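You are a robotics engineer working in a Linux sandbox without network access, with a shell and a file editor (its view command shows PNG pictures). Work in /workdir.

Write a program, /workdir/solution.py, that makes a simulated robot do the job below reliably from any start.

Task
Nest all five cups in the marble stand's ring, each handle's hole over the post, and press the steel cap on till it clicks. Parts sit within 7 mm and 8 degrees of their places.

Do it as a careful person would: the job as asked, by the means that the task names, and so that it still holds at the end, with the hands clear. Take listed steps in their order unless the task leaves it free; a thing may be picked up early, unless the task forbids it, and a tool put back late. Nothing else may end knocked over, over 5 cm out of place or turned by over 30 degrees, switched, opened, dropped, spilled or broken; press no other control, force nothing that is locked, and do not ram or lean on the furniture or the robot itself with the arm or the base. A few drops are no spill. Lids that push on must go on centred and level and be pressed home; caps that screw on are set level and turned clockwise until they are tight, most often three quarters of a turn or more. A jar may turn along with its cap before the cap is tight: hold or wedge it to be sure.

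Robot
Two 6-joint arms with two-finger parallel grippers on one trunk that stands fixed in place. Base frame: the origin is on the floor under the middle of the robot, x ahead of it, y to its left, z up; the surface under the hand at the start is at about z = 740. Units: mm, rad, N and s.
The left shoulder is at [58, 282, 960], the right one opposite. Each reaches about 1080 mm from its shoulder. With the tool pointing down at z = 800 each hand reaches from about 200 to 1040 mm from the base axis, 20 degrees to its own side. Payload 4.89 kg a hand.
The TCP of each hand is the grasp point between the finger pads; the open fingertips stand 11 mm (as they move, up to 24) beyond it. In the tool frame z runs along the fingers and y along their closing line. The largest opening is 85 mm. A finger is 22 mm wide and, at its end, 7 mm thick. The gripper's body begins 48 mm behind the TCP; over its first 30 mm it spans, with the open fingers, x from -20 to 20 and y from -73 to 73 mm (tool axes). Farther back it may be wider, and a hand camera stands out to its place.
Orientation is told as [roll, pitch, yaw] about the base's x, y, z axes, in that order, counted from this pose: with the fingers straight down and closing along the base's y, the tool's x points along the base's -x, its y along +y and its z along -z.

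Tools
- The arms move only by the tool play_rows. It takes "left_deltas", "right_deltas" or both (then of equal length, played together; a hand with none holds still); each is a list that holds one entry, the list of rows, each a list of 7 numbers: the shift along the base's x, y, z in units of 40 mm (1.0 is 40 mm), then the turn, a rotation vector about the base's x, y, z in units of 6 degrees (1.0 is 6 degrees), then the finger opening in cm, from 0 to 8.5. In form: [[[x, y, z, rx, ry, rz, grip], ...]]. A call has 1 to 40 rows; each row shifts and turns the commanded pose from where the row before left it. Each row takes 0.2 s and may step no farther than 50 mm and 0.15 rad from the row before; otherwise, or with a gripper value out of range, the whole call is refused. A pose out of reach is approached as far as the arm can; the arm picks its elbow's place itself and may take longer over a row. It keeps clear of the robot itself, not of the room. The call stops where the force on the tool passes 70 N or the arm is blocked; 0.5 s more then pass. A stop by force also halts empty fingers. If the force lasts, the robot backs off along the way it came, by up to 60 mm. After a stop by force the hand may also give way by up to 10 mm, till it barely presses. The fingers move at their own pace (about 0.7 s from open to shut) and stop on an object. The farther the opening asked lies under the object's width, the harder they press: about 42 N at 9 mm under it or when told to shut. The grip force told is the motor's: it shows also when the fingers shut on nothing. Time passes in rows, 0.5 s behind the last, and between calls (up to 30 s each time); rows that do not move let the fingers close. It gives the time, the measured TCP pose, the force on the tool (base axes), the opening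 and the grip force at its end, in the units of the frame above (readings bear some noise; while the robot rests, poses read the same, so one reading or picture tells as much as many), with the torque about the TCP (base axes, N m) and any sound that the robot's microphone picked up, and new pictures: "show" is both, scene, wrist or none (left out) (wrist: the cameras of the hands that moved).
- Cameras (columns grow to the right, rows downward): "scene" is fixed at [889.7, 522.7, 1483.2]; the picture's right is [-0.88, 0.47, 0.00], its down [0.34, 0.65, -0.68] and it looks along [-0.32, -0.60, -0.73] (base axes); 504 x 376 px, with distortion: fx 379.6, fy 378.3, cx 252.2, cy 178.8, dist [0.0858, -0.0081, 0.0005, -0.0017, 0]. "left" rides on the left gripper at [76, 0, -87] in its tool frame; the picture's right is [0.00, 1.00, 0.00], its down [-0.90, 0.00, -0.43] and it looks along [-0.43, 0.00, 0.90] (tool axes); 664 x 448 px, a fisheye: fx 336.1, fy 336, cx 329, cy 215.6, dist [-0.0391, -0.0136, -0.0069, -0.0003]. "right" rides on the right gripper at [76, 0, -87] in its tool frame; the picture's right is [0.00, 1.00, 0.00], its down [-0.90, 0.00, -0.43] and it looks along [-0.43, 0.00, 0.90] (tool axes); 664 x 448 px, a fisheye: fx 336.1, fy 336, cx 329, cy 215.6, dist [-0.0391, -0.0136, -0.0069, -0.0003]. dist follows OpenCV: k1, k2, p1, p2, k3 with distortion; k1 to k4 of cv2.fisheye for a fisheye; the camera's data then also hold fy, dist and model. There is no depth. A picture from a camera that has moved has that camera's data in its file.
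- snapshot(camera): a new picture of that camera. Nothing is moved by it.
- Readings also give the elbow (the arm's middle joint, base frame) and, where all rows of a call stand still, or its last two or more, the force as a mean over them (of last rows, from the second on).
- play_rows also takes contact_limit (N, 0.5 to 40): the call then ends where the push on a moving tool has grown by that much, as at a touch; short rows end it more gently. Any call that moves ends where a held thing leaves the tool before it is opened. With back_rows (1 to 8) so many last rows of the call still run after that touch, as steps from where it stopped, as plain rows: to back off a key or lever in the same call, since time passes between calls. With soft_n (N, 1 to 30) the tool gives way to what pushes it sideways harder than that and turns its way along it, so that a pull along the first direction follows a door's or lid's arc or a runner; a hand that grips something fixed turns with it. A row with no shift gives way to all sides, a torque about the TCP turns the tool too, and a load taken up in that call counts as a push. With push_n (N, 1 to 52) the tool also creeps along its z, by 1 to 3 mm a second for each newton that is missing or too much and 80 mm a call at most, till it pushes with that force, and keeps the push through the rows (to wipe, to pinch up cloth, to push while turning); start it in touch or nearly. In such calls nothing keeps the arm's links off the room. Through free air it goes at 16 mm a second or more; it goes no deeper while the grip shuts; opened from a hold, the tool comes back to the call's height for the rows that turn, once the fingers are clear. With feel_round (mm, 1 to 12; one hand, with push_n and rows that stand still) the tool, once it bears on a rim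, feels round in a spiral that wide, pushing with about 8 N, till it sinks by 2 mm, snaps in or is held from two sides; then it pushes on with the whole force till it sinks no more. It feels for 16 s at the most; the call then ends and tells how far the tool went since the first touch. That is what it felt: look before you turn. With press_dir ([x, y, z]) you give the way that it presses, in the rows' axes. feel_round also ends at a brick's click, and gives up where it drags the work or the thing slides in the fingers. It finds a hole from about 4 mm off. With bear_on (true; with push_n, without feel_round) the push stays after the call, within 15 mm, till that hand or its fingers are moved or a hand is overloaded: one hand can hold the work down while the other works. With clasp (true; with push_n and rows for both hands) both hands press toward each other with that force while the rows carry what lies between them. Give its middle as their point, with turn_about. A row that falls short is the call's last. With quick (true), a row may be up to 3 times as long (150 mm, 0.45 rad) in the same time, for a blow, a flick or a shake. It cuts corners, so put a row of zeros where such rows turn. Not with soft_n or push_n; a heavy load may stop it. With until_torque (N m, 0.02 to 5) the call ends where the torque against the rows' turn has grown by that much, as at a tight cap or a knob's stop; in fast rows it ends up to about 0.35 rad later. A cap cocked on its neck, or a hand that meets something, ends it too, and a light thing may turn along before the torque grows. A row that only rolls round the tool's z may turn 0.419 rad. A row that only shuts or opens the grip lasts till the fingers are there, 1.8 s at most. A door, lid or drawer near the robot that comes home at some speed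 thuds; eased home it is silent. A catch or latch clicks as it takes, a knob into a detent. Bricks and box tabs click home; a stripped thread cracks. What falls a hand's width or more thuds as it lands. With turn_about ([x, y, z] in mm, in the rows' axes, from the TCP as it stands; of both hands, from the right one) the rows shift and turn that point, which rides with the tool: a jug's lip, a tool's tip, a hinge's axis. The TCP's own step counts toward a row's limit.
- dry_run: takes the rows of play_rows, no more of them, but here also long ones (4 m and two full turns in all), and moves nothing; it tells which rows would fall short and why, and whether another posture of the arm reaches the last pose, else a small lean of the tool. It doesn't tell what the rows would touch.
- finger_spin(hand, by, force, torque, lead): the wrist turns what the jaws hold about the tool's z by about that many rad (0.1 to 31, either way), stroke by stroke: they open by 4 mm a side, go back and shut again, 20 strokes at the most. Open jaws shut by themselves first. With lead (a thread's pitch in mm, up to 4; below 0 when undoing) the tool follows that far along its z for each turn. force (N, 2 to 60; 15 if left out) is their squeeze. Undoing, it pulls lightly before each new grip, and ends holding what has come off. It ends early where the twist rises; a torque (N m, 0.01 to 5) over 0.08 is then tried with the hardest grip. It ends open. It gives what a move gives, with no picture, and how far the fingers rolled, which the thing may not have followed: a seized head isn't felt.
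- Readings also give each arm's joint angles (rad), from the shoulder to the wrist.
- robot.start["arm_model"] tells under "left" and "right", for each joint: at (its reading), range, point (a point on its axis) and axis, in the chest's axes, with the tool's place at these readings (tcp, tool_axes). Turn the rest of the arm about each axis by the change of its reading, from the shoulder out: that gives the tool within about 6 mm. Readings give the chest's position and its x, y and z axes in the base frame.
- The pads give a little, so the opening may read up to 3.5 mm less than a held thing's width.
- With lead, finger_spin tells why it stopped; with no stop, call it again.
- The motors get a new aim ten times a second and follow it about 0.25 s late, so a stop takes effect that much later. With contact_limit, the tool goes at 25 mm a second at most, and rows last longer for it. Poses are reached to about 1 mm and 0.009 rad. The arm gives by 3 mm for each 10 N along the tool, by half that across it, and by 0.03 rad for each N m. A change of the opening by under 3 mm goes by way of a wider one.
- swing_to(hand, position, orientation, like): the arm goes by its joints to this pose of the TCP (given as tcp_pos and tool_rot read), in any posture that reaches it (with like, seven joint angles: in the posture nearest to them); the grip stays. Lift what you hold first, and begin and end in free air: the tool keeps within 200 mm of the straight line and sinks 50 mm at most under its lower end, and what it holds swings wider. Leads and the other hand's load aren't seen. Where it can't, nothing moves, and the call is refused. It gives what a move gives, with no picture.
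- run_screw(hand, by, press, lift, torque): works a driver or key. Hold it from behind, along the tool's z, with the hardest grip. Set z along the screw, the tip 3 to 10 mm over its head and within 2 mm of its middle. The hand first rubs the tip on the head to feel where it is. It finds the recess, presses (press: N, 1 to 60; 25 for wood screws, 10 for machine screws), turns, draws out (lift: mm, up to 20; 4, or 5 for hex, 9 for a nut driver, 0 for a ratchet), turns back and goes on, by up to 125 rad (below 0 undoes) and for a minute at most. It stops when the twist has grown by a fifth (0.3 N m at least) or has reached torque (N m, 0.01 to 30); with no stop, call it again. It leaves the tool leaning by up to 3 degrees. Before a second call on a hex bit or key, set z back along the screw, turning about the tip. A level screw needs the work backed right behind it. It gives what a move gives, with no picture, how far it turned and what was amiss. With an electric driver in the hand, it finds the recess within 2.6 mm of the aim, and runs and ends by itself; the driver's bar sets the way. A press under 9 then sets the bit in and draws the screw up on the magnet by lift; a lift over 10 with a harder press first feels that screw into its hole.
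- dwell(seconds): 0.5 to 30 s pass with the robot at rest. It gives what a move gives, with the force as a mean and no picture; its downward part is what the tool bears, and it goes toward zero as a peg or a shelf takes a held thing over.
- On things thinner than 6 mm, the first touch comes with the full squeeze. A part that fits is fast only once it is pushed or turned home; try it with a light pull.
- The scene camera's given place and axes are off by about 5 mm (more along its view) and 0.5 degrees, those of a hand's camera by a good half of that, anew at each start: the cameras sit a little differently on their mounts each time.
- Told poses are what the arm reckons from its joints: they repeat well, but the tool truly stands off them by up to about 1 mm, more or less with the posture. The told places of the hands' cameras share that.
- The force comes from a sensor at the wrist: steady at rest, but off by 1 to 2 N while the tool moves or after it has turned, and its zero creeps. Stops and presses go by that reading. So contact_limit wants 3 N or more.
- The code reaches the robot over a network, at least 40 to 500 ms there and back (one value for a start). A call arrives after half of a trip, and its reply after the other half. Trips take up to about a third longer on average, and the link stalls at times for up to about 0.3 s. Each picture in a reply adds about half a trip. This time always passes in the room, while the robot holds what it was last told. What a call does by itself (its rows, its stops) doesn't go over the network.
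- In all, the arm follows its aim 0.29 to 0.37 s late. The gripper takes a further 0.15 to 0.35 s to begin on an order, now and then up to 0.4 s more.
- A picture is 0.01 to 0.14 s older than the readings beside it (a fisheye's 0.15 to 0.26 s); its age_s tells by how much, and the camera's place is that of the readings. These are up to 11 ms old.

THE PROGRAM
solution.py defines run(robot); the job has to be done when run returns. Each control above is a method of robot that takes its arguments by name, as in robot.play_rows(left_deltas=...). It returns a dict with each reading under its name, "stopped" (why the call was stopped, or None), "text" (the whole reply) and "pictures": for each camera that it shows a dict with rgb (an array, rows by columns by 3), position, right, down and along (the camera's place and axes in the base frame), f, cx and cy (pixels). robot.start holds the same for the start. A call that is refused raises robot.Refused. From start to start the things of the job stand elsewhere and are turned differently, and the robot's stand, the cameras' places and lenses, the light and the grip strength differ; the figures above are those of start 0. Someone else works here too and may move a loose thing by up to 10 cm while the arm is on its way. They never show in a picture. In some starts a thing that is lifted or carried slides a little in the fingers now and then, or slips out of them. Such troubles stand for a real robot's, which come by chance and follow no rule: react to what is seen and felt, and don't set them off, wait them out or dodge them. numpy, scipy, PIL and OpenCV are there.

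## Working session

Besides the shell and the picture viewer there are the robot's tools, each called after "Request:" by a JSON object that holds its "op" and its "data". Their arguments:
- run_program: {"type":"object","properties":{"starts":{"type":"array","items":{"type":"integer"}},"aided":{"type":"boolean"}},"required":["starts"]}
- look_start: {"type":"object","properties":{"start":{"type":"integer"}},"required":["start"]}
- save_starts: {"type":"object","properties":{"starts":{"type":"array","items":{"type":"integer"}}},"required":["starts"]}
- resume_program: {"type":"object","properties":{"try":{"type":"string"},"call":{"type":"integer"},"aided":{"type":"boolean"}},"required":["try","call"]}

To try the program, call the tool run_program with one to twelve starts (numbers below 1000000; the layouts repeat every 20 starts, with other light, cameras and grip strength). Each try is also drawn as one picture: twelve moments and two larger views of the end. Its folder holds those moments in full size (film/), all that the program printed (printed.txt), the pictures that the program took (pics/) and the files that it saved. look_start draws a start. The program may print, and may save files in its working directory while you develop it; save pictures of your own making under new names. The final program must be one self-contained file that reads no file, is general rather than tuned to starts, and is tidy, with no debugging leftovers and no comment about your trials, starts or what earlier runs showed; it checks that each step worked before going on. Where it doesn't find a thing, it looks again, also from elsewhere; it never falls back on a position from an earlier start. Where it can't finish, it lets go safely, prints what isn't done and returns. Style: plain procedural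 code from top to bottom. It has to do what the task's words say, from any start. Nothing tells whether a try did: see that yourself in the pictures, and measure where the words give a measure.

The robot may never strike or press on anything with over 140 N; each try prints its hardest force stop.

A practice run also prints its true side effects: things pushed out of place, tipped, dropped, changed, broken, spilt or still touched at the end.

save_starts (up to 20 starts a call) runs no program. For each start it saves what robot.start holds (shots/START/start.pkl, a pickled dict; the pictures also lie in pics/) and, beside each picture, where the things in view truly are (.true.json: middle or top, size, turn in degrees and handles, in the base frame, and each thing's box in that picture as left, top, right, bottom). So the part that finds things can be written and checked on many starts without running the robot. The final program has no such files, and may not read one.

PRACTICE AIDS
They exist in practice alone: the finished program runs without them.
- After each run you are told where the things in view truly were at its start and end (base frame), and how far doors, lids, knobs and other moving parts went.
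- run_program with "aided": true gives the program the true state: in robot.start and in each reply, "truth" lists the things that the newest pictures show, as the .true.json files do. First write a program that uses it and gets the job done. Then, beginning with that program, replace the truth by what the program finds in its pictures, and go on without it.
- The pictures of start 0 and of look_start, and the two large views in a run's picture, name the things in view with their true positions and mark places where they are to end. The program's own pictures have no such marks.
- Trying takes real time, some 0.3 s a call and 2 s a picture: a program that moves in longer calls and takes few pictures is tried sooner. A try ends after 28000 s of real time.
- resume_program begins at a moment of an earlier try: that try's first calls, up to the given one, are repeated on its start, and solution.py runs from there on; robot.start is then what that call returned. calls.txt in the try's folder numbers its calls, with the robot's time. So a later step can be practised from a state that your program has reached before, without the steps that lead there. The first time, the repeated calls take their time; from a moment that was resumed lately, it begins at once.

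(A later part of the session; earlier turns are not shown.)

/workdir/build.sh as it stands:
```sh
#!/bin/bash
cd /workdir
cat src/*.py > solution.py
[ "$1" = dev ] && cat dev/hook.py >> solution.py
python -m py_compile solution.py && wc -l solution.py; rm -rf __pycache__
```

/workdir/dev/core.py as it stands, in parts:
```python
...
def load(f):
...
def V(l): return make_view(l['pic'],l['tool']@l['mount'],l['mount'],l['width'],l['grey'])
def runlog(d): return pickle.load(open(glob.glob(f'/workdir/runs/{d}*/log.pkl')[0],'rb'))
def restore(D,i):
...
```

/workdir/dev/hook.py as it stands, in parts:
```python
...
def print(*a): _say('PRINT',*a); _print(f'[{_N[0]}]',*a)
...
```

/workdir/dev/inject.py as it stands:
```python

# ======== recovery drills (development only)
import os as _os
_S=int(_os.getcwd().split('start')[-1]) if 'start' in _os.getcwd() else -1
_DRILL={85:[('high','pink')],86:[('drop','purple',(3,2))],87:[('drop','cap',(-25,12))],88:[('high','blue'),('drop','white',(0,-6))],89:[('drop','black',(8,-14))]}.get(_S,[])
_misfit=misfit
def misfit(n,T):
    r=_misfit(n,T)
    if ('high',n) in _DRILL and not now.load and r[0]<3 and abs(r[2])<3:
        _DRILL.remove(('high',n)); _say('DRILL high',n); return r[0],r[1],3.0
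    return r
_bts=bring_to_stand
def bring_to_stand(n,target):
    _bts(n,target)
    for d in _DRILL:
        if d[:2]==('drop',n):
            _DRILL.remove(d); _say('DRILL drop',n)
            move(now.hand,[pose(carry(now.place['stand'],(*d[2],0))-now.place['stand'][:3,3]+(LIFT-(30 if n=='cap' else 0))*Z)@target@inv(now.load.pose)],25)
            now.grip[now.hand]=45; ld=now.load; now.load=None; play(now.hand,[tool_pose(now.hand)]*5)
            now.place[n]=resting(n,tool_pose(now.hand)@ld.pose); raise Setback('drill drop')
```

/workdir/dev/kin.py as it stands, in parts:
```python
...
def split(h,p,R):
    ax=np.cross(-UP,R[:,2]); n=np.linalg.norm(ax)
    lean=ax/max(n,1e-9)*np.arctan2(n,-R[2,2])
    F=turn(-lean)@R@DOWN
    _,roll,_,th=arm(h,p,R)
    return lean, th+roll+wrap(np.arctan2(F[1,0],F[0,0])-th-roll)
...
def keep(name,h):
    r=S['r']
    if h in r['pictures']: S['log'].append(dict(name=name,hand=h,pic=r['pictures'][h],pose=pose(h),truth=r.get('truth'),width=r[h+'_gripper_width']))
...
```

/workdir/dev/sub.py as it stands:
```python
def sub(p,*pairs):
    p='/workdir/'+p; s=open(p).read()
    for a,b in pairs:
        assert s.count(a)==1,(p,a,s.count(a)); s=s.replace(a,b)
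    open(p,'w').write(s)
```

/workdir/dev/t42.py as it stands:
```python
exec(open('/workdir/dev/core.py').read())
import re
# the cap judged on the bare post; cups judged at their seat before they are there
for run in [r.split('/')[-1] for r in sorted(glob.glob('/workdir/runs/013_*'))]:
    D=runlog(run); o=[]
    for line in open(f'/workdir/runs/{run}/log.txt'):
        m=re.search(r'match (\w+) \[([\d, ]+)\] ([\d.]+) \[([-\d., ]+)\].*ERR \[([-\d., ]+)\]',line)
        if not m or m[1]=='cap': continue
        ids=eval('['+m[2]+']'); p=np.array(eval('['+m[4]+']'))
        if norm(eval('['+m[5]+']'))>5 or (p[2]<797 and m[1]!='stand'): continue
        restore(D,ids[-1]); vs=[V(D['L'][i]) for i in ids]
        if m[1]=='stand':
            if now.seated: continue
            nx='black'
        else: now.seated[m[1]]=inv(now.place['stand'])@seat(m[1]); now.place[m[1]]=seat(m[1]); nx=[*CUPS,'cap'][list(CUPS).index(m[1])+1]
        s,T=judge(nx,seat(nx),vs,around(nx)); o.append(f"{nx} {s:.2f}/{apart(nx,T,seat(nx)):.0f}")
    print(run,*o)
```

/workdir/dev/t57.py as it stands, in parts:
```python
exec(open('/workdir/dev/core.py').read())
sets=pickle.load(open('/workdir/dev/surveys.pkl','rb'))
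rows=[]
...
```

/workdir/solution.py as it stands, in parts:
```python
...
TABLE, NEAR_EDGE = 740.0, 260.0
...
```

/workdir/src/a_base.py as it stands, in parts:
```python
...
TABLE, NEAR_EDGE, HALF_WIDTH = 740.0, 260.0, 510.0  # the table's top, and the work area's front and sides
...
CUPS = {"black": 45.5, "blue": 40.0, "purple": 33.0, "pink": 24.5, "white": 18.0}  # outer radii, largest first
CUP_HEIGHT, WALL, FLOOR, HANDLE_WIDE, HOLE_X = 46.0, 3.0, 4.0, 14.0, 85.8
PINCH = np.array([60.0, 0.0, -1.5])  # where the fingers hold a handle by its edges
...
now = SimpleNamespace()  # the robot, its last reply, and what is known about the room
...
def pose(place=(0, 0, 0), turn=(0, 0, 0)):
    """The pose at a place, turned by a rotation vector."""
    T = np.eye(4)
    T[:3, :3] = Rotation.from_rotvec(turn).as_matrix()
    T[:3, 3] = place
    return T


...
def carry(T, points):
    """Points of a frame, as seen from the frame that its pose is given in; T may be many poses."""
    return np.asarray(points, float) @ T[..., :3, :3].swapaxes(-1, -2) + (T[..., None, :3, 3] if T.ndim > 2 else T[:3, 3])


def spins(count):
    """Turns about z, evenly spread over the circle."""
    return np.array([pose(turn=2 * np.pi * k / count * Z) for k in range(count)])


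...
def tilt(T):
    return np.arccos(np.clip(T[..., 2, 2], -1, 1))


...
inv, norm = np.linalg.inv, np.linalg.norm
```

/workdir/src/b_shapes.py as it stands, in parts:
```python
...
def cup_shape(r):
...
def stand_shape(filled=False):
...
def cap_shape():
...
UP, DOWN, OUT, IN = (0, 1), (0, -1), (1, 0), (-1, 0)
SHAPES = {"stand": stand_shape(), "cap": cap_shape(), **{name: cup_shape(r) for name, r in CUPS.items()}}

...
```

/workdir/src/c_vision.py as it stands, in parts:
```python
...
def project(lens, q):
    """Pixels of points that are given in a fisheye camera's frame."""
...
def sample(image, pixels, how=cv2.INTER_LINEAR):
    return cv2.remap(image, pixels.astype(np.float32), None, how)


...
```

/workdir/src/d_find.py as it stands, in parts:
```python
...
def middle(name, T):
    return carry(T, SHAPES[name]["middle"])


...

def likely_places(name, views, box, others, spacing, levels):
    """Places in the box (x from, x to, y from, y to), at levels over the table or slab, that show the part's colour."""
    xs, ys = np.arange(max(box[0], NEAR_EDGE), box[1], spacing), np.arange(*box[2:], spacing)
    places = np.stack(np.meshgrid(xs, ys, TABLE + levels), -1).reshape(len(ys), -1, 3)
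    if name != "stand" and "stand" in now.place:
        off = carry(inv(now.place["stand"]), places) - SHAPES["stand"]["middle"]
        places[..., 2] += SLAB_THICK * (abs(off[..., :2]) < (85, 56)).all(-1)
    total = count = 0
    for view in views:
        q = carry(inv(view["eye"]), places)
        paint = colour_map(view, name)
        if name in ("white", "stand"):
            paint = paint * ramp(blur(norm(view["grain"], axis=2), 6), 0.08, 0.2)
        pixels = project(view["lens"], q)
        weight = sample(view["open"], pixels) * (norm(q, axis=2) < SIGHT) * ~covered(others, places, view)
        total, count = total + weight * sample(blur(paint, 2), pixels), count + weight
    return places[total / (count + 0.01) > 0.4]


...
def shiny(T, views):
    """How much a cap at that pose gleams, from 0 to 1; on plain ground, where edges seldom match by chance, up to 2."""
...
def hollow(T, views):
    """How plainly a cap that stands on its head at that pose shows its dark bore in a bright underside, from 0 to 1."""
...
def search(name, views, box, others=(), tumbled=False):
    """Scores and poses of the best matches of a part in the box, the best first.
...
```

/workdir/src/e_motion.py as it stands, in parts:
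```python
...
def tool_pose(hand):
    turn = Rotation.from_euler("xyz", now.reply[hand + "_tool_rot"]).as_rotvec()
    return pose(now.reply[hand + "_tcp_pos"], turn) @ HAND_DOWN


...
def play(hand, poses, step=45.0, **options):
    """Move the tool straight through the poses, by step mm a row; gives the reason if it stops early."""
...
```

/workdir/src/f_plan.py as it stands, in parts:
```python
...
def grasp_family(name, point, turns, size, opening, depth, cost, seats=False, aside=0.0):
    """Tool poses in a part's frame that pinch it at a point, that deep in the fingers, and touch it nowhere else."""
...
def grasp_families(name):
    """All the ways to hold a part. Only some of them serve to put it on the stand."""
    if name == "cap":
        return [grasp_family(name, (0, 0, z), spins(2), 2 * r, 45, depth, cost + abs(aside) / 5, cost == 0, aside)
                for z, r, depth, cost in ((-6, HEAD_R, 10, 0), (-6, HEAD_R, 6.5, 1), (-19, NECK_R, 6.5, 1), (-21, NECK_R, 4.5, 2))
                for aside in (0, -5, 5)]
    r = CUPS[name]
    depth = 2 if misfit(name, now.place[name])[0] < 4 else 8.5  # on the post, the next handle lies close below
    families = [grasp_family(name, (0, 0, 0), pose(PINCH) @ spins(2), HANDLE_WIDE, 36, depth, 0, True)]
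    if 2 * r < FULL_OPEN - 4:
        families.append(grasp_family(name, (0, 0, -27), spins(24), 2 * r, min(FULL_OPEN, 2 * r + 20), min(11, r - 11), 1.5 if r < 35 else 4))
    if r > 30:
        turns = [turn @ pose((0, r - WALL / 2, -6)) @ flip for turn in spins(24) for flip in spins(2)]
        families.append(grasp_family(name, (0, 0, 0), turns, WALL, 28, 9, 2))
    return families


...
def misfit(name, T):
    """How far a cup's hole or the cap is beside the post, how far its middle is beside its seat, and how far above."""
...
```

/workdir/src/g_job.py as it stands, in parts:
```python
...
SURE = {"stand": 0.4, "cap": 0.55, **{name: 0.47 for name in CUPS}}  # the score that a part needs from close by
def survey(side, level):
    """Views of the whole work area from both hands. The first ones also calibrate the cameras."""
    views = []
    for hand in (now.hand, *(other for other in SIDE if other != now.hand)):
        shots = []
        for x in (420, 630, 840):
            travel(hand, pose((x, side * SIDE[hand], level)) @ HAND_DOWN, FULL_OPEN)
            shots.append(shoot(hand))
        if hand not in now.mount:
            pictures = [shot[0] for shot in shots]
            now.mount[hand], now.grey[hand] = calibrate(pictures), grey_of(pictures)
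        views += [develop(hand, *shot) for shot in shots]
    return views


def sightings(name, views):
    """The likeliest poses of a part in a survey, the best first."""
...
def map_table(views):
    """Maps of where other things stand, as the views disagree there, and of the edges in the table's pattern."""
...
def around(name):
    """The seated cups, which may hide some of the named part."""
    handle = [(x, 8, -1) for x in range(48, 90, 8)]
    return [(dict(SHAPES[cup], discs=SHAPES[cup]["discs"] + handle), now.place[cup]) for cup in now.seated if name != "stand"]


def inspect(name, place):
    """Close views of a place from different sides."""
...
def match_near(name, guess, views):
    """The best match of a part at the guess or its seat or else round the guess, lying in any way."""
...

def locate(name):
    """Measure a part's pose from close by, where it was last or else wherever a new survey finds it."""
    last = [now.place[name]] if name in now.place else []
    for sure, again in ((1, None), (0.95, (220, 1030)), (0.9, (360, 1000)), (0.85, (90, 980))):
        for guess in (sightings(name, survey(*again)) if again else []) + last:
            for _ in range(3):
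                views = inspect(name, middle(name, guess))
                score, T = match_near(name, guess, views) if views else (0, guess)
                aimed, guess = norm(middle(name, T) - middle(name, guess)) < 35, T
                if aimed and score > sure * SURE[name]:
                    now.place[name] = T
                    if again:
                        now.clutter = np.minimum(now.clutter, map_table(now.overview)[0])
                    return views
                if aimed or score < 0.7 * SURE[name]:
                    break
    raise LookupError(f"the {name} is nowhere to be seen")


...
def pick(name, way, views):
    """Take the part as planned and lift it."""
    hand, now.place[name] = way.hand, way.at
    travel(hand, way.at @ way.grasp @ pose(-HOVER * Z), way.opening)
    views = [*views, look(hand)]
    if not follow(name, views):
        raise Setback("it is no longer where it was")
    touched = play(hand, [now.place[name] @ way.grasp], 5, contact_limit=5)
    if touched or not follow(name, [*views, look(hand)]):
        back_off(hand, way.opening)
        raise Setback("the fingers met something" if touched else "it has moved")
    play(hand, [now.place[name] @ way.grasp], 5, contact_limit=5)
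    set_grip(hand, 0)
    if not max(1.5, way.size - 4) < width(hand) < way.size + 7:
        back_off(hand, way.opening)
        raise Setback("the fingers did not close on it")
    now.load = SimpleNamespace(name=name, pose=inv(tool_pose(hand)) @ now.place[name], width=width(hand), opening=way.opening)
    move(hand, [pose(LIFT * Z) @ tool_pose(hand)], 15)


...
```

View /workdir/pics/t57.png

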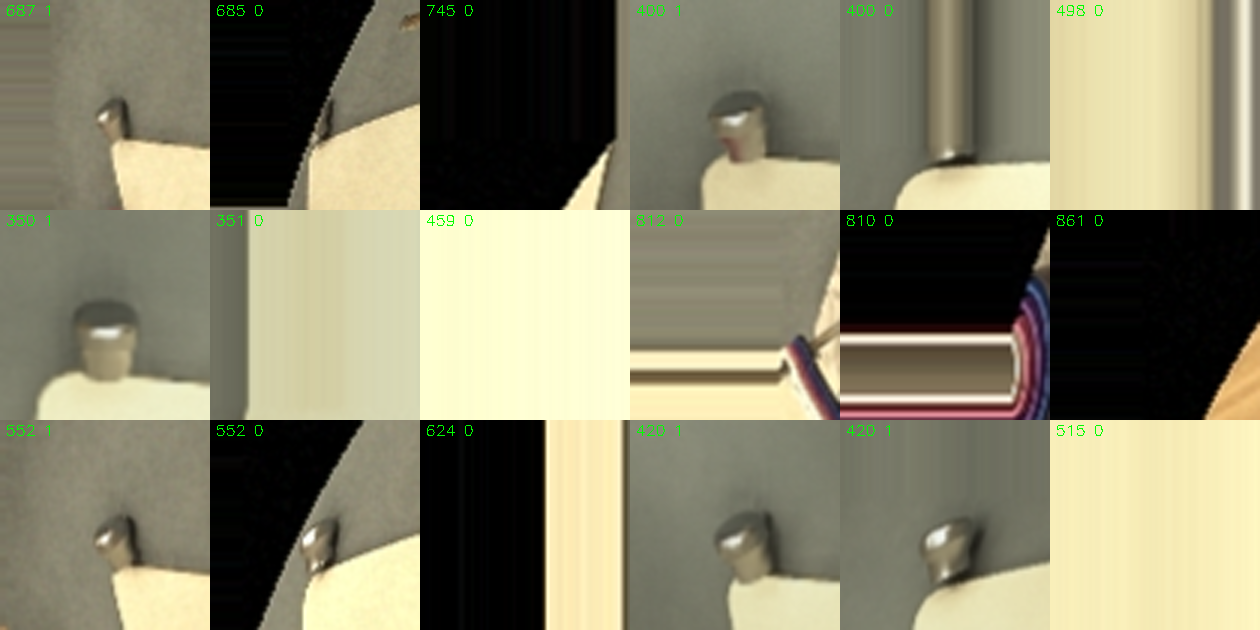

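```bash
cd /workdir && cat > dev/t58.py <<'EOF'
exec(open('/workdir/dev/core.py').read())
sets=pickle.load(open('/workdir/dev/surveys.pkl','rb'))
rows=[]
_bf=best_few; keep=[]
def best_few(name,poses,scores,count,gap):
    r=_bf(name,poses,scores,count,gap); keep.append(r); return r
for S in sets:
    if not S['tag'].startswith(('013_start77 0','013_start77 87','013_start62 305')): continue
    vs=[V(l) for l in S['ls']]; now.place={}; keep.clear()
    o=[(dict(o,discs=[(0,*d) for d in o['discs']]),a) for o,a in S['others']]
    f=search('cap',vs,(260,1060,-510,510),o)
    print(S['tag'],{k:t['centre'] for k,t in S['truth'].items()})
    print([(int(T[0,3]),int(T[1,3]),int(np.degrees(tilt(T)))) for T in keep[1]])
    ims=[]
    for s,T in f[:8]:
        v=min(vs,key=lambda v:norm(v['eye'][:3,3]-T[:3,3])+1000*(sample(v['open'],project(v['lens'],carry(inv(v['eye']),T[:3,3]))[None,None])[0,0]<1))
        q=carry(inv(v['eye']),T[:3,3]); u=project(v['lens'],q)
        im=cv2.getRectSubPix(np.ascontiguousarray(v['lens']['rgb'][:,:,::-1]),(56,56),tuple(map(float,u))); im=cv2.resize(im,None,fx=3,fy=3,interpolation=cv2.INTER_CUBIC)
        cv2.putText(im,f"{s:.2f} {T[0,3]:.0f} {T[1,3]:.0f} t{np.degrees(tilt(T)):.0f}",(2,15),0,.45,(0,255,0)); cv2.putText(im,f"{shiny(T,vs):.2f} {hollow(T,vs):.2f}",(2,160),0,.45,(0,255,0)); ims.append(im)
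    rows.append(np.hstack(ims))
cv2.imwrite('pics/t58.png',np.vstack(rows))
EOF
python dev/t58.py; python - <<'EOF'
import json,glob
for d in sorted(glob.glob('/workdir/shots/*'),key=lambda s:int(s.split('/')[-1])):
    for f in glob.glob(d+'/**/*scene*.true.json',recursive=True):
        t=json.load(open(f)); t=t if isinstance(t,list) else t.get('things',t)
        print(d.split('/')[-1],[(x['name'][:5],x['centre'][:2]) for x in t if x['name'] in('steel end cap','white nesting cup')])
EOF
```

```text
013_start62 305 y380 {'stand': [727.0, 52.0, 788.0], 'black': [728.0, 54.0, 781.0], 'blue': [728.0, 51.0, 785.0], 'purple': [728.0, 48.0, 789.0], 'pink': [727.0, 45.0, 793.0], 'white': [727.0, 40.0, 797.0], 'cap': [426.0, 132.0, 752.0]}
[(272, -434, 86), (418, 152, 90), (420, 143, 7), (831, 462, 82), (791, 462, 84), (419, 145, 74), (274, -420, 84), (288, -318, 86), (747, 462, 82), (422, 141, 168), (763, 121, 70), (434, 139, 88), (288, -305, 86), (272, -442, 86), (420, 133, 73), (764, 122, 64), (919, 483, 69), (433, 139, 63), (750, 461, 84), (773, 127, 91), (917, 507, 72), (424, 127, 80), (422, 148, 75), (759, 126, 77), (763, 121, 62), (288, -323, 86), (758, 123, 70), (752, 119, 70), (563, -484, 76), (427, 123, 68), (758, 135, 75), (289, -309, 81), (422, 141, 73), (764, 40, 93), (764, 126, 77), (919, 457, 69), (424, 147, 70), (750, 127, 64), (301, -304, 81), (753, 116, 76)]
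013_start77 0 y220 {'stand': [511.0, -98.0, 788.0], 'black': [718.0, -272.0, 768.0], 'blue': [773.0, -74.0, 763.0], 'purple': [754.0, 184.0, 767.0], 'pink': [550.0, -358.0, 771.0], 'white': [585.0, 229.0, 768.0], 'cap': [463.0, -348.0, 751.0]}
[(639, 236, 174), (640, 248, 89), (636, 235, 3), (644, 224, 89), (638, 222, 89), (538, 220, 5), (634, 234, 69), (797, 363, 95), (804, 362, 94), (804, 360, 93), (512, -169, 86), (664, -186, 88), (504, -169, 88), (790, 510, 90), (551, 232, 175), (659, 365, 72), (732, 358, 74), (725, 365, 72), (814, 361, 88), (541, -406, 75), (457, -345, 6), (613, 357, 76), (462, -361, 72), (731, 454, 74), (794, 340, 76), (526, 209, 89), (592, -104, 76), (797, 357, 78), (688, 358, 74), (725, 357, 73), (469, -341, 89), (806, 415, 65), (456, -342, 82), (470, -345, 74), (621, 365, 78), (502, 350, 90), (451, -350, 71), (550, 224, 70), (623, 355, 91), (517, 340, 76)]
013_start77 87 y380 {'stand': [511.0, -98.0, 788.0], 'black': [513.0, -97.0, 781.0], 'blue': [511.0, -98.0, 785.0], 'purple': [509.0, -100.0, 789.0], 'pink': [505.0, -103.0, 793.0], 'white': [502.0, -105.0, 797.0], 'cap': [463.0, -348.0, 751.0]}
[(545, -123, 71), (539, -129, 74), (581, -100, 77), (506, 347, 3), (535, -133, 74), (530, -138, 74), (520, 349, 65), (557, -120, 74), (552, -124, 74), (518, 349, 72), (664, -413, 91), (632, 343, 87), (530, -125, 66), (506, 347, 69), (566, 350, 15), (503, 358, 89), (586, -95, 77), (515, 345, 71), (573, -107, 77), (516, -130, 66), (531, -138, 73), (625, 354, 81), (523, -128, 72), (524, -140, 73), (626, 343, 87), (470, -351, 75), (499, 352, 91), (567, 344, 89), (497, 341, 93), (670, 345, 172), (501, 349, 86), (718, 344, 173), (513, 351, 7), (653, 343, 87), (572, 338, 72), (670, 343, 87), (505, 347, 179), (661, 343, 87), (721, 347, 7), (571, 336, 95)]
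0 [('white', [556.0, 223.0]), ('steel', [694.0, -43.0])]
1 [('white', [420.0, 231.0]), ('steel', [554.0, 66.0])]
2 [('white', [703.0, 173.0]), ('steel', [619.0, 94.0])]
3 [('white', [522.0, 302.0]), ('steel', [542.0, -198.0])]
4 [('white', [604.0, 252.0]), ('steel', [667.0, -276.0])]
5 [('white', [505.0, 285.0]), ('steel', [529.0, 110.0])]
6 [('white', [401.0, 282.0]), ('steel', [439.0, -302.0])]
7 [('white', [574.0, 133.0]), ('steel', [431.0, -262.0])]
8 [('white', [556.0, 317.0]), ('steel', [825.0, -184.0])]
9 [('white', [477.0, 152.0]), ('steel', [566.0, -111.0])]
10 [('white', [545.0, 27.0]), ('steel', [519.0, 143.0])]
11 [('white', [562.0, 94.0]), ('steel', [623.0, 206.0])]
12 [('white', [448.0, 94.0]), ('steel', [555.0, -128.0])]
13 [('white', [533.0, 281.0]), ('steel', [475.0, 66.0])]
14 [('white', [489.0, -15.0]), ('steel', [625.0, -239.0])]
15 [('white', [498.0, -10.0]), ('steel', [842.0, -67.0])]
16 [('white', [598.0, 39.0]), ('steel', [568.0, -344.0])]
17 [('white', [585.0, 229.0]), ('steel', [463.0, -348.0])]
18 [('white', [454.0, 297.0]), ('steel', [556.0, -64.0])]
19 [('white', [564.0, 160.0]), ('steel', [673.0, -255.0])]
20 [('white', [555.0, 223.0]), ('steel', [694.0, -43.0])]
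21 [('white', [420.0, 231.0]), ('steel', [554.0, 66.0])]
22 [('white', [703.0, 173.0]), ('steel', [619.0, 94.0])]
23 [('white', [522.0, 302.0]), ('steel', [542.0, -198.0])]
24 [('white', [604.0, 252.0]), ('steel', [668.0, -275.0])]
25 [('white', [505.0, 285.0]), ('steel', [529.0, 111.0])]
26 [('white', [400.0, 282.0]), ('steel', [439.0, -302.0])]
27 [('white', [574.0, 133.0]), ('steel', [431.0, -262.0])]
28 [('white', [556.0, 317.0]), ('steel', [825.0, -184.0])]
29 [('white', [477.0, 152.0]), ('steel', [566.0, -111.0])]
30 [('white', [545.0, 27.0]), ('steel', [519.0, 143.0])]
31 [('white', [562.0, 94.0]), ('steel', [623.0, 206.0])]
32 [('white', [448.0, 95.0]), ('steel', [555.0, -128.0])]
33 [('white', [533.0, 281.0]), ('steel', [475.0, 66.0])]
34 [('white', [489.0, -15.0]), ('steel', [625.0, -239.0])]
35 [('white', [498.0, -10.0]), ('steel', [842.0, -67.0])]
36 [('white', [598.0, 39.0]), ('steel', [568.0, -344.0])]
37 [('white', [585.0, 229.0]), ('steel', [463.0, -348.0])]
38 [('white', [454.0, 297.0]), ('steel', [556.0, -64.0])]
39 [('white', [564.0, 160.0]), ('steel', [673.0, -255.0])]
```

View /workdir/pics/t58.png

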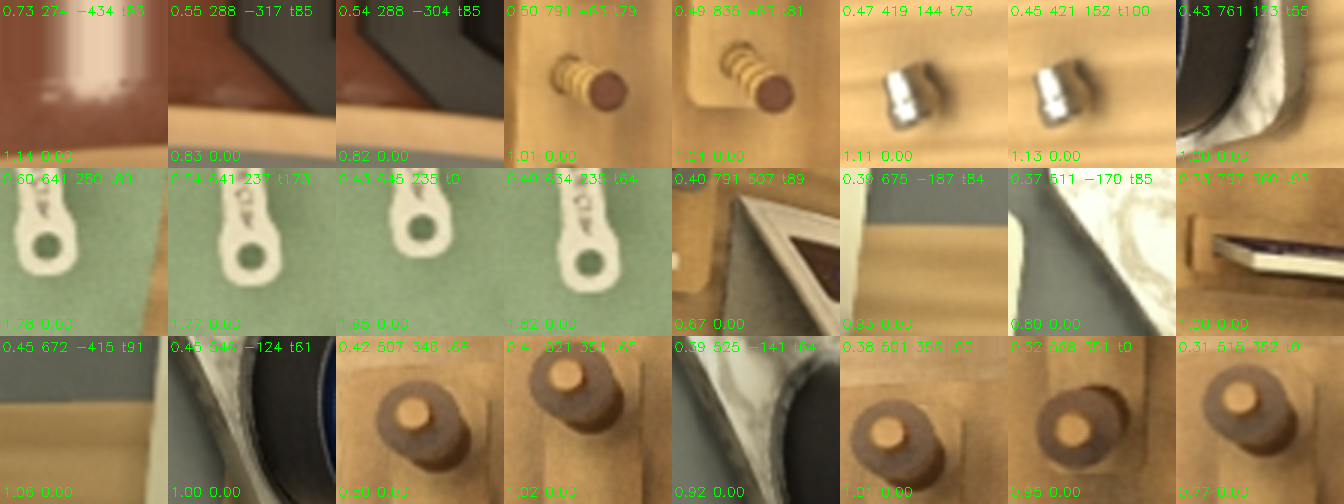

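```bash
cd /workdir && python - <<'EOF'
exec(open('dev/sub.py').read())
sub('src/f_plan.py',('''    depth = 2 if misfit(name, now.place[name])[0] < 4 else 8.5  # on the post, the next handle lies close below
    families = [grasp_family(name, (0, 0, 0), pose(PINCH) @ spins(2), HANDLE_WIDE, 36, depth, 0, True)]
''','''    stacked = now.seated and max(misfit(name, now.place[name])[:2]) < 45
    families = [grasp_family(name, (0, 0, 0), pose(PINCH) @ spins(2), HANDLE_WIDE, 36, 2.2 if stacked else 8.5, 0, True)]
    if stacked:  # the next handle lies close below, so the corner of a leaning finger may reach no deeper
        families[0].poses[:, 2, 3] += 11 * abs(families[0].poses[:, 2, 0])
'''))
sub('src/b_shapes.py' if 'SHAPES = {' in open('src/b_shapes.py').read() else 'src/a_base.py',('''SHAPES = {"stand": stand_shape(), "cap": cap_shape(), **{name: cup_shape(r) for name, r in CUPS.items()}}''','''SHAPES = {"stand": stand_shape(), **{name: cup_shape(r) for name, r in CUPS.items()}, "cap": cap_shape()}'''))
sub('src/g_job.py',('for x in (420, 630, 840):','for x in (405, 550, 695, 840):'),
('''    """The seated cups, which may hide some of the named part."""
    handle = [(x, 8, -1) for x in range(48, 90, 8)]
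    return [(dict(SHAPES[cup], discs=SHAPES[cup]["discs"] + handle), now.place[cup]) for cup in now.seated if name != "stand"]
''','''    """The cups that may hide some of the named part, with their poses."""
    handle, cups = [(x, 8, -1) for x in range(48, 90, 8)], {"stand": (), "cap": now.place}.get(name, now.seated)
    return [(dict(SHAPES[cup], discs=SHAPES[cup]["discs"] + handle), now.place[cup]) for cup in CUPS if cup in cups]
'''),
('''def locate(name):
    """Measure a part's pose from close by, where it was last or else wherever a new survey finds it."""
    last = [now.place[name]] if name in now.place else []
    for sure, again in ((1, None), (0.95, (220, 1030)), (0.9, (360, 1000)), (0.85, (90, 980))):
        for guess in (sightings(name, survey(*again)) if again else []) + last:
            for _ in range(3):
                views = inspect(name, middle(name, guess))
                score, T = match_near(name, guess, views) if views else (0, guess)
                aimed, guess = norm(middle(name, T) - middle(name, guess)) < 35, T
                if aimed and score > sure * SURE[name]:
                    now.place[name] = T
                    if again:
                        now.clutter = np.minimum(now.clutter, map_table(now.overview)[0])
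                    return views
                if aimed or score < 0.7 * SURE[name]:
                    break
    raise LookupError(f"the {name} is nowhere to be seen")
''','''def examine(name, guess):
    """The score and pose of a part near the guess, with close views that are aimed at it."""
    for _ in range(3):
        views = inspect(name, middle(name, guess))
        score, T = match_near(name, guess, views) if views else (0, guess)
        if score < 0.7 * SURE[name] or norm(middle(name, T) - middle(name, guess)) < 35:
            return score, T, views
        guess = T
    return 0, guess, []


def locate(name):
    """Measure a part's pose from close by, where it was last or else wherever a new survey finds it."""
    last = [now.place[name]] if name in now.place else []
    for sure, again in ((1, None), (0.95, (220, 1030)), (0.9, (360, 1000)), (0.85, (90, 980))):
        score = 0
        for guess in (sightings(name, survey(*again)) if again else []) + last:
            if score < SURE[name] and (match := examine(name, guess))[0] > score:
                score, T, views = match
        if score > sure * SURE[name]:
            now.place[name] = T
            if again:
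                now.clutter = np.minimum(now.clutter, map_table(now.overview)[0])
            return views
    raise LookupError(f"the {name} is nowhere to be seen")
'''),
('''    touched = play(hand, [now.place[name] @ way.grasp], 5, contact_limit=5)
''','''    grasp = now.place[name] @ way.grasp
    touched = play(hand, [grasp], 5, contact_limit=5) and norm((tool_pose(hand) - grasp)[:3, 3]) > 2.5
'''))
EOF
python --version; grep -n "SHAPES = " src/*.py; grep -n "match white" runs/016_start89/log.txt runs/015_start82/log.txt runs/013_start62/log.txt runs/01[35]_start63/log.txt | head -40
```

```text
Python 3.13.15
src/b_shapes.py:88:SHAPES = {"stand": stand_shape(), **{name: cup_shape(r) for name, r in CUPS.items()}, "cap": cap_shape()}
runs/016_start89/log.txt:139:[284 t649] match white [74, 75] 0.60 [457.7, 185.9, 785.4] h-60.4 t0.1 ERR [0.0, 0.0, -0.5] truth h-60.0 t0 0s
runs/016_start89/log.txt:149:[300 t682] match white [78, 79] 0.58 [496.9, 118.0, 787.7] h-60.6 t28.0 ERR [-0.5, 0.3, 0.1] truth h-61.0 t28 2s
runs/016_start89/log.txt:150:[306 t697] match white [80, 81] 0.60 [497.0, 118.0, 788.2] h-60.7 t27.8 ERR [-0.2, 0.4, 0.7] truth h-61.0 t28 0s
runs/016_start89/log.txt:160:[322 t728] match white [84, 85] 0.46 [500.6, 26.6, 757.9] h-128.9 t90.1 ERR [0.1, -0.1, -0.2] truth h-130.0 t90 2s
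runs/016_start89/log.txt:161:[328 t743] match white [86, 87] 0.47 [501.0, 26.8, 758.5] h-129.6 t89.5 ERR [0.0, 0.2, 0.6] truth h-130.0 t90 8s
runs/016_start89/log.txt:164:[356 t828] match white [94, 95] 0.45 [815.9, 566.4, 753.4] h90.9 t103.9 ERR [343.7, 623.4, 7.1] truth h-130.0 t90 4s
runs/016_start89/log.txt:172:[367 t859] match white [97, 98] 0.33 [825.9, 576.0, 748.8] h92.3 t107.5 ERR [352.2, 634.4, -2.6] truth h-130.0 t90 4s
runs/016_start89/log.txt:175:[393 t934] match white [105, 106] 0.53 [500.9, 26.0, 758.3] h-129.1 t91.1 ERR [0.2, -0.7, 1.4] truth h-130.0 t90 2s
runs/016_start89/log.txt:184:[414 t993] match white [109, 110] 0.66 [421.3, -139.9, 785.6] h32.2 t0.5 ERR [-0.6, -0.3, -0.4] truth h32.0 t0 0s
runs/016_start89/log.txt:199:[441 t1052] match white [117, 118] 0.73 [675.7, 31.7, 819.6] h-90.1 t0.7 ERR [-0.1, -0.4, -0.2] truth h-90.0 t0 0s
runs/015_start82/log.txt:98:[239 t572] match white [63, 64] 0.58 [668.3, 144.0, 758.5] h8.8 t91.4 ERR [0.2, -0.3, 1.2] truth h9.0 t90 2s
runs/015_start82/log.txt:105:[260 t642] match white [67, 68] 0.52 [489.2, 41.2, 758.6] h158.3 t89.6 ERR [-0.4, -0.9, 1.1] truth h158.0 t90 2s
runs/015_start82/log.txt:112:[280 t703] match white [71, 72] 0.67 [479.7, 19.4, 785.2] h-60.0 t0.9 ERR [-0.2, -0.5, -0.8] truth h-60.0 t0 0s
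runs/015_start82/log.txt:126:[313 t780] match white [79, 80] 0.67 [729.7, 80.0, 819.9] h-87.8 t0.1 ERR [0.3, -0.0, -0.0] truth h-88.0 t0 0s
runs/013_start62/log.txt:128:[571 t1416] match white [159, 160] 0.53 [666.9, 144.0, 757.8] h8.1 t91.6 ERR [-1.0, -0.8, -0.3] truth h9.0 t90 2s
runs/013_start62/log.txt:136:[588 t1462] match white [163, 164] 0.59 [549.5, 23.5, 758.2] h-64.1 t88.4 ERR [0.1, -0.3, -0.2] truth h-64.0 t90 1s
runs/013_start62/log.txt:137:[594 t1476] match white [165, 166] 0.55 [549.7, 23.5, 758.3] h-63.9 t88.4 ERR [0.4, -0.1, -0.5] truth h-64.0 t90 2s
runs/013_start62/log.txt:144:[613 t1525] match white [169, 170] 0.49 [500.9, 10.6, 757.5] h59.8 t90.8 ERR [-1.4, -0.2, 0.3] truth h59.0 t90 1s
runs/013_start62/log.txt:151:[632 t1567] match white [173, 174] 0.51 [500.2, 8.4, 757.6] h60.0 t90.4 ERR [-0.3, 0.6, 0.3] truth h60.0 t90 1s
runs/013_start62/log.txt:159:[647 t1603] match white [177, 178] 0.48 [485.4, 24.0, 758.1] h60.3 t89.3 ERR [-0.4, 0.1, 0.1] truth h60.0 t90 1s
runs/013_start62/log.txt:162:[673 t1672] match white [185, 186] 0.46 [486.0, 24.7, 761.7] h59.5 t81.5 ERR [0.8, 0.1, -1.0] truth h60.0 t90 2s
runs/013_start62/log.txt:163:[679 t1688] match white [187, 188] 0.28 [151.6, -37.5, 757.1] h94.5 t102.6 ERR [-358.7, -69.7, -4.2] truth h60.0 t90 3s
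runs/013_start62/log.txt:164:[687 t1710] match white [189, 190] 0.08 [183.9, 154.9, 746.2] h98.2 t165.7 ERR [-303.2, 128.4, 7.7] truth h60.0 t90 1s
runs/013_start62/log.txt:165:[693 t1723] match white [191, 192] 0.08 [223.4, 265.5, 784.5] h103.1 t10.1 ERR [-270.5, 229.9, 1.2] truth h60.0 t90 1s
runs/013_start62/log.txt:168:[719 t1788] match white [199, 200] 0.56 [485.2, 24.1, 758.2] h60.1 t89.9 ERR [-0.4, 0.2, 0.6] truth h60.0 t90 2s
runs/013_start62/log.txt:178:[739 t1836] match white [203, 204] 0.57 [457.6, -17.4, 756.6] h-32.0 t92.2 ERR [-0.2, -0.5, -0.4] truth h-32.0 t90 2s
runs/013_start62/log.txt:185:[760 t1888] match white [207, 208] 0.50 [420.2, -67.9, 758.5] h-119.4 t89.6 ERR [0.2, -0.1, 0.6] truth h-120.0 t90 2s
runs/013_start62/log.txt:192:[780 t1944] match white [211, 212] 0.52 [462.7, -78.6, 758.0] h90.2 t90.4 ERR [-1.4, 0.2, 0.5] truth h90.0 t90 2s
runs/013_start62/log.txt:200:[796 t1982] match white [215, 216] 0.47 [381.1, -92.2, 788.7] h-172.3 t34.7 ERR [-150.7, -64.1, -6.3] truth h126.0 t90 2s
runs/013_start62/log.txt:201:[802 t1997] match white [217, 218] 0.65 [552.8, -49.2, 758.3] h126.1 t92.0 ERR [-1.7, 0.6, 1.4] truth h126.0 t90 1s
runs/013_start62/log.txt:202:[808 t2012] match white [219, 220] 0.57 [553.4, -49.5, 757.9] h126.4 t90.8 ERR [-1.1, 0.2, 0.6] truth h126.0 t90 2s
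runs/013_start62/log.txt:209:[827 t2061] match white [223, 224] 0.57 [427.9, -61.1, 758.6] h-150.0 t89.5 ERR [-0.2, -0.5, 0.7] truth h-150.0 t90 2s
runs/013_start62/log.txt:216:[846 t2108] match white [227, 228] 0.53 [464.5, -79.8, 758.1] h90.3 t90.5 ERR [-0.7, -0.0, 0.8] truth h90.0 t90 2s
runs/013_start62/log.txt:224:[863 t2148] match white [231, 232] 0.53 [459.5, -90.0, 758.1] h25.3 t90.4 ERR [-1.2, 0.4, 1.1] truth h25.0 t90 2s
runs/013_start62/log.txt:231:[882 t2189] match white [235, 236] 0.52 [451.3, -99.9, 757.8] h30.5 t89.9 ERR [-0.9, 0.6, 0.0] truth h30.0 t90 3s
runs/013_start62/log.txt:238:[901 t2235] match white [239, 240] 0.50 [429.1, -100.3, 758.1] h-29.8 t90.2 ERR [0.2, 0.3, 0.6] truth h-30.0 t90 3s
runs/013_start62/log.txt:245:[920 t2280] match white [243, 244] 0.54 [559.9, -182.7, 758.4] h0.0 t89.1 ERR [-0.2, 0.3, -0.1] truth h0.0 t90 2s
runs/013_start62/log.txt:252:[939 t2331] match white [247, 248] 0.68 [540.3, -60.0, 785.6] h-119.6 t0.6 ERR [-1.2, 0.0, -0.1] truth h-120.0 t0 0s
runs/013_start62/log.txt:265:[966 t2380] match white [255, 256] 0.61 [727.6, 79.9, 819.6] h-86.0 t0.1 ERR [-0.7, 1.0, -0.5] truth h-86.0 t0 0s
runs/013_start63/log.txt:86:[211 t512] match white [54, 55] 0.68 [512.2, 277.2, 786.8] h87.4 t33.6 ERR [-0.5, -0.2, -0.0] truth h87.0 t34 0s
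```

```bash
cd /workdir && time python dev/t41.py 2>&1 | tail -50; python dev/t42.py
```

```text
61 148 old 0.24 F new 0.26 F off134 z755 t70/0 [ 529. -528.] 9s
61 172 old 0.26 F new 0.77 T off47 z848 t1/0 [-0.  -0.7  0.3] 0s
61 190 old 0.41 T new 0.70 T off1 z848 t0/0 [-0.2 -0.7 -0.2] 0s
61 211 old 0.21 F new 0.29 F off22 z754 t85/0 [ 763. -536.] 7s
61 214 old 0.39 F new 0.42 F off133 z756 t79/0 [ 397. -620.] 8s
62 257 old 0.55 T new 1.04 T off2 z763 t0/0 [-0.5 -0.8 -1.1] 0s
62 265 old 0.51 T new 1.00 T off2 z763 t0/0 [-0.1 -0.2 -1.4] 0s
62 273 old 0.55 T new 1.07 T off2 z763 t1/0 [-0.  -0.8 -1.5] 0s
62 281 old 0.27 T new 0.68 N off152 z750 t88/90 [-1.7 -0.8 -1.9] 8s
62 290 old 0.31 F new 0.44 F off27 z756 t72/90 [ 815. -476.] 8s
62 293 old 0.24 F new 0.29 F off138 z754 t93/90 [ 757. -724.] 10s
62 311 old 0.31 T new 0.62 T off152 z751 t91/90 [-0.6 -0.9 -0.4] 7s
62 314 old 0.31 T new 0.84 T off4 z751 t91/90 [-1.  -0.7 -1. ] 6s
62 326 old 0.24 F new 0.41 F off112 z752 t86/90 [ 724. -464.] 6s

65 84 old 0.47 T new 0.92 T off0 z763 t1/0 [ 0.2  0.3 -0.7] 0s
65 93 old 0.49 T new 0.95 T off1 z763 t0/0 [ 0.3 -0.  -0.8] 0s
65 138 old 0.50 T new 1.11 T off3 z847 t0/0 [-0.2 -0.3 -0.9] 0s
65 147 old 0.24 F new 0.51 F off79 z749 t79/0 [ 525. -489.] 7s
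65 153 old 0.29 F new 0.43 F off106 z757 t80/0 [ 668. -710.] 7s
65 168 old 0.21 F new 0.95 T off38 z847 t0/0 [-0.1 -0.4 -1.1] 0s
66 58 old 0.46 T new 0.91 T off3 z763 t1/0 [-0.1 -0.4 -0.8] 0s
66 67 old 0.45 T new 0.85 T off2 z763 t1/0 [ 0.  -0.3 -1.2] 0s
67 72 old 0.41 T new 0.83 T off2 z763 t1/0 [-0.4 -0.9 -0.7] 0s
67 81 old 0.41 T new 0.83 T off2 z763 t1/0 [-0.2 -0.6 -0.8] 0s
67 102 old 0.36 F new 0.26 F off71 z754 t82/0 [ 766. -520.] 5s
67 105 old 0.42 F new 0.37 F off56 z753 t84/0 [ 753. -537.] 6s
67 108 old 0.23 F new 0.33 F off97 z756 t92/0 [ 745. -765.] 6s
67 135 old 0.28 T new 0.70 T off1 z763 t1/0 [-0.5 -0.4 -0.9] 0s
67 249 old 0.29 T new 0.71 T off2 z763 t0/0 [-0.3 -0.5 -0.8] 0s
67 354 old 0.32 T new 0.81 T off1 z763 t1/0 [-0.3 -0.8 -0.8] 0s
67 420 old 0.32 T new 0.69 T off2 z763 t1/0 [-0.6 -0.6 -0.7] 0s
68 102 old 0.44 T new 0.89 T off1 z768 t0/0 [-0.2 -0.7 -1.2] 0s
68 111 old 0.48 T new 0.96 T off1 z768 t0/0 [-0.3 -0.7 -1.2] 0s
68 122 old 0.47 T new 0.76 T off3 z846 t0/0 [ 0.  -0.1 -1. ] 0s
68 131 old 0.17 F new 0.69 F off94 z747 t84/0 [ 287. -198.] 5s
68 135 old 0.49 T new 0.82 T off1 z846 t1/0 [-0.2 -0.5 -0.9] 0s
68 147 old 0.28 F new 0.31 F off15 z750 t87/0 [ 579. -525.] 7s
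68 150 old 0.32 F new 0.30 F off137 z755 t75/0 [ 678. -633.] 8s
68 153 old 0.27 F new 0.39 F off116 z754 t61/0 [ 637. -738.] 7s
71 68 old 0.49 T new 0.93 T off3 z763 t1/0 [-0.  -0.  -0.8] 0s
71 77 old 0.48 T new 0.88 T off3 z763 t0/0 [-0.1 -0.1 -0.7] 0s
77 66 old 0.39 T new 0.73 T off2 z753 t79/78 [ 0.3 -0.5 -0.6] 6s
77 75 old 0.40 T new 0.80 T off4 z753 t79/78 [ 0.3 -0.4 -0.5] 4s
77 81 old 0.29 F new 0.35 F off5 z772 t82/78 [ 478. -164.] 6s
77 96 old 0.23 F new 0.34 F off143 z754 t87/78 [ 723. -794.] 7s
77 99 old 0.24 F new 0.32 F off77 z769 t96/78 [ 569. -104.] 7s
80 68 old 0.47 T new 0.90 T off1 z764 t1/0 [-0.1  0.7 -0.4] 0s
80 77 old 0.49 T new 0.89 T off1 z763 t1/0 [ 0.1  0.1 -1.1] 0s
80 97 old 0.53 T new 1.00 T off1 z846 t1/0 [-0.6  0.8 -1.1] 0s
013_start61 black 0.00/3 black 0.00/5 blue 0.00/4 purple 0.00/6 pink 0.00/5 white 0.00/4 cap 0.12/2
013_start62 black 0.00/4 blue 0.00/5 blue 0.00/6 purple 0.00/5 pink 0.00/4 white 0.00/6 cap 0.06/3
013_start63 black 0.00/3 blue 0.00/4 purple 0.00/4 pink 0.00/4 white 0.00/5
013_start65 black 0.00/3 blue 0.00/6 purple 0.00/7 pink 0.00/7 white 0.00/4 cap 0.11/6
013_start66 black 0.00/3 blue 0.00/4 purple 0.00/5 pink 0.00/5 white 0.00/5 cap 0.13/3
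013_start67 black 0.00/2 black 0.00/3 blue 0.00/1 purple 0.00/5 pink 0.00/5 white 0.00/7 cap 0.10/2
013_start68 black 0.00/4 blue 0.00/5 purple 0.00/6 pink 0.00/6 white 0.00/5 cap 0.14/2
013_start71 black 0.00/3 blue 0.00/4 purple 0.00/4 pink 0.00/5 white 0.00/4 cap 0.20/2
013_start77 black 0.00/7 blue 0.00/3 purple 0.00/4 pink 0.00/4 white 0.00/6 cap 0.21/3
013_start80 black 0.00/3 blue 0.00/4 purple 0.00/5 pink 0.00/3 white 0.00/5 cap 0.20/1
real	1m48.327s
user	2m51.993s
sys	0m15.929s
```

```bash
cd /workdir && cat > dev/t59.py <<'EOF'
exec(open('/workdir/dev/core.py').read())
ims=[]
for run in sorted(glob.glob('/workdir/runs/01[35]_*')):
    D=pickle.load(open(run+'/log.pkl','rb')); l=D['L'][0]; v=V(l)
    xs,ys=np.arange(200,420,1.),np.arange(-450,0,2.)
    g=np.dstack([*np.meshgrid(xs,ys),np.full((len(ys),len(xs)),TABLE)])
    im=sample(np.ascontiguousarray(v['lens']['rgb'][:,:,::-1]),project(v['lens'],carry(inv(v['eye']),g)))
    for x in (260,300,340): im[::4,x-200]=(0,255,0)
    cv2.putText(im,run[-2:],(150,20),0,.6,(0,0,255),2); ims.append(im)
ims+= [0*ims[0]]*(-len(ims)%6)
cv2.imwrite('pics/t59.png',np.vstack([np.hstack(ims[i:i+6]) for i in range(0,len(ims),6)]))
EOF
python dev/t59.py
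```

```text
Traceback (most recent call last):
  File "/workdir/dev/t59.py", line 4, in <module>
    D=pickle.load(open(run+'/log.pkl','rb')); l=D['L'][0]; v=V(l)
                  ~~~~^^^^^^^^^^^^^^^^^^^^^
FileNotFoundError: [Errno 2] No such file or directory: '/workdir/runs/015_start69/log.pkl'
```

View /workdir/pics/t59.png

```text
The path /workdir/pics/t59.png does not exist. Please provide a valid path.
```

```bash
cd /workdir && sed -i "s#for run in sorted(glob.glob('/workdir/runs/01\[35\]_\*')):#for run in [r[:-8] for r in sorted(glob.glob('/workdir/runs/01[35]_*/log.pkl'))]:#" dev/t59.py && python dev/t59.py
```

```text
(no output)
```

View /workdir/pics/t59.png

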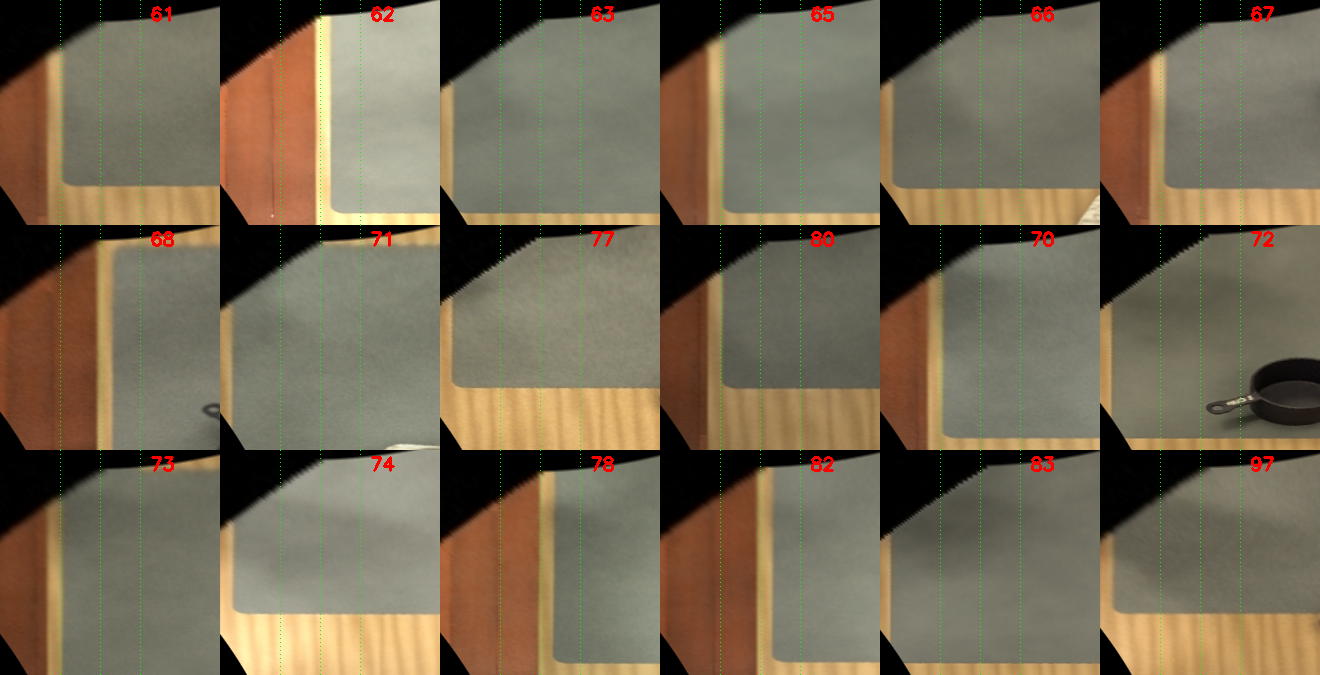

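```bash
cd /workdir && python - <<'EOF'
exec(open('dev/sub.py').read())
sub('src/d_find.py',('''    xs, ys = np.arange(max(box[0], NEAR_EDGE), box[1], spacing), np.arange(*box[2:], spacing)
''','''    front = NEAR_EDGE + 50 * (name == "cap")  # colour does not tell the table's front edge from a cap
    xs, ys = np.arange(max(box[0], front), box[1], spacing), np.arange(*box[2:], spacing)
''')) if 'def likely_places' in open('src/d_find.py').read() else print('elsewhere')
sub('dev/inject.py',("_DRILL={85:","_DRILL={90:[('high','pink')],91:[('drop','cap',(-25,12))],92:[('high','blue'),('drop','white',(0,-6))],85:"))
EOF
grep -n "front = NEAR" src/*.py; ./build.sh dev; cat dev/inject.py >> solution.py; python -m py_compile solution.py; rm -rf __pycache__
```

```text
src/d_find.py:53:    front = NEAR_EDGE + 50 * (name == "cap")  # colour does not tell the table's front edge from a cap
1296 solution.py
```

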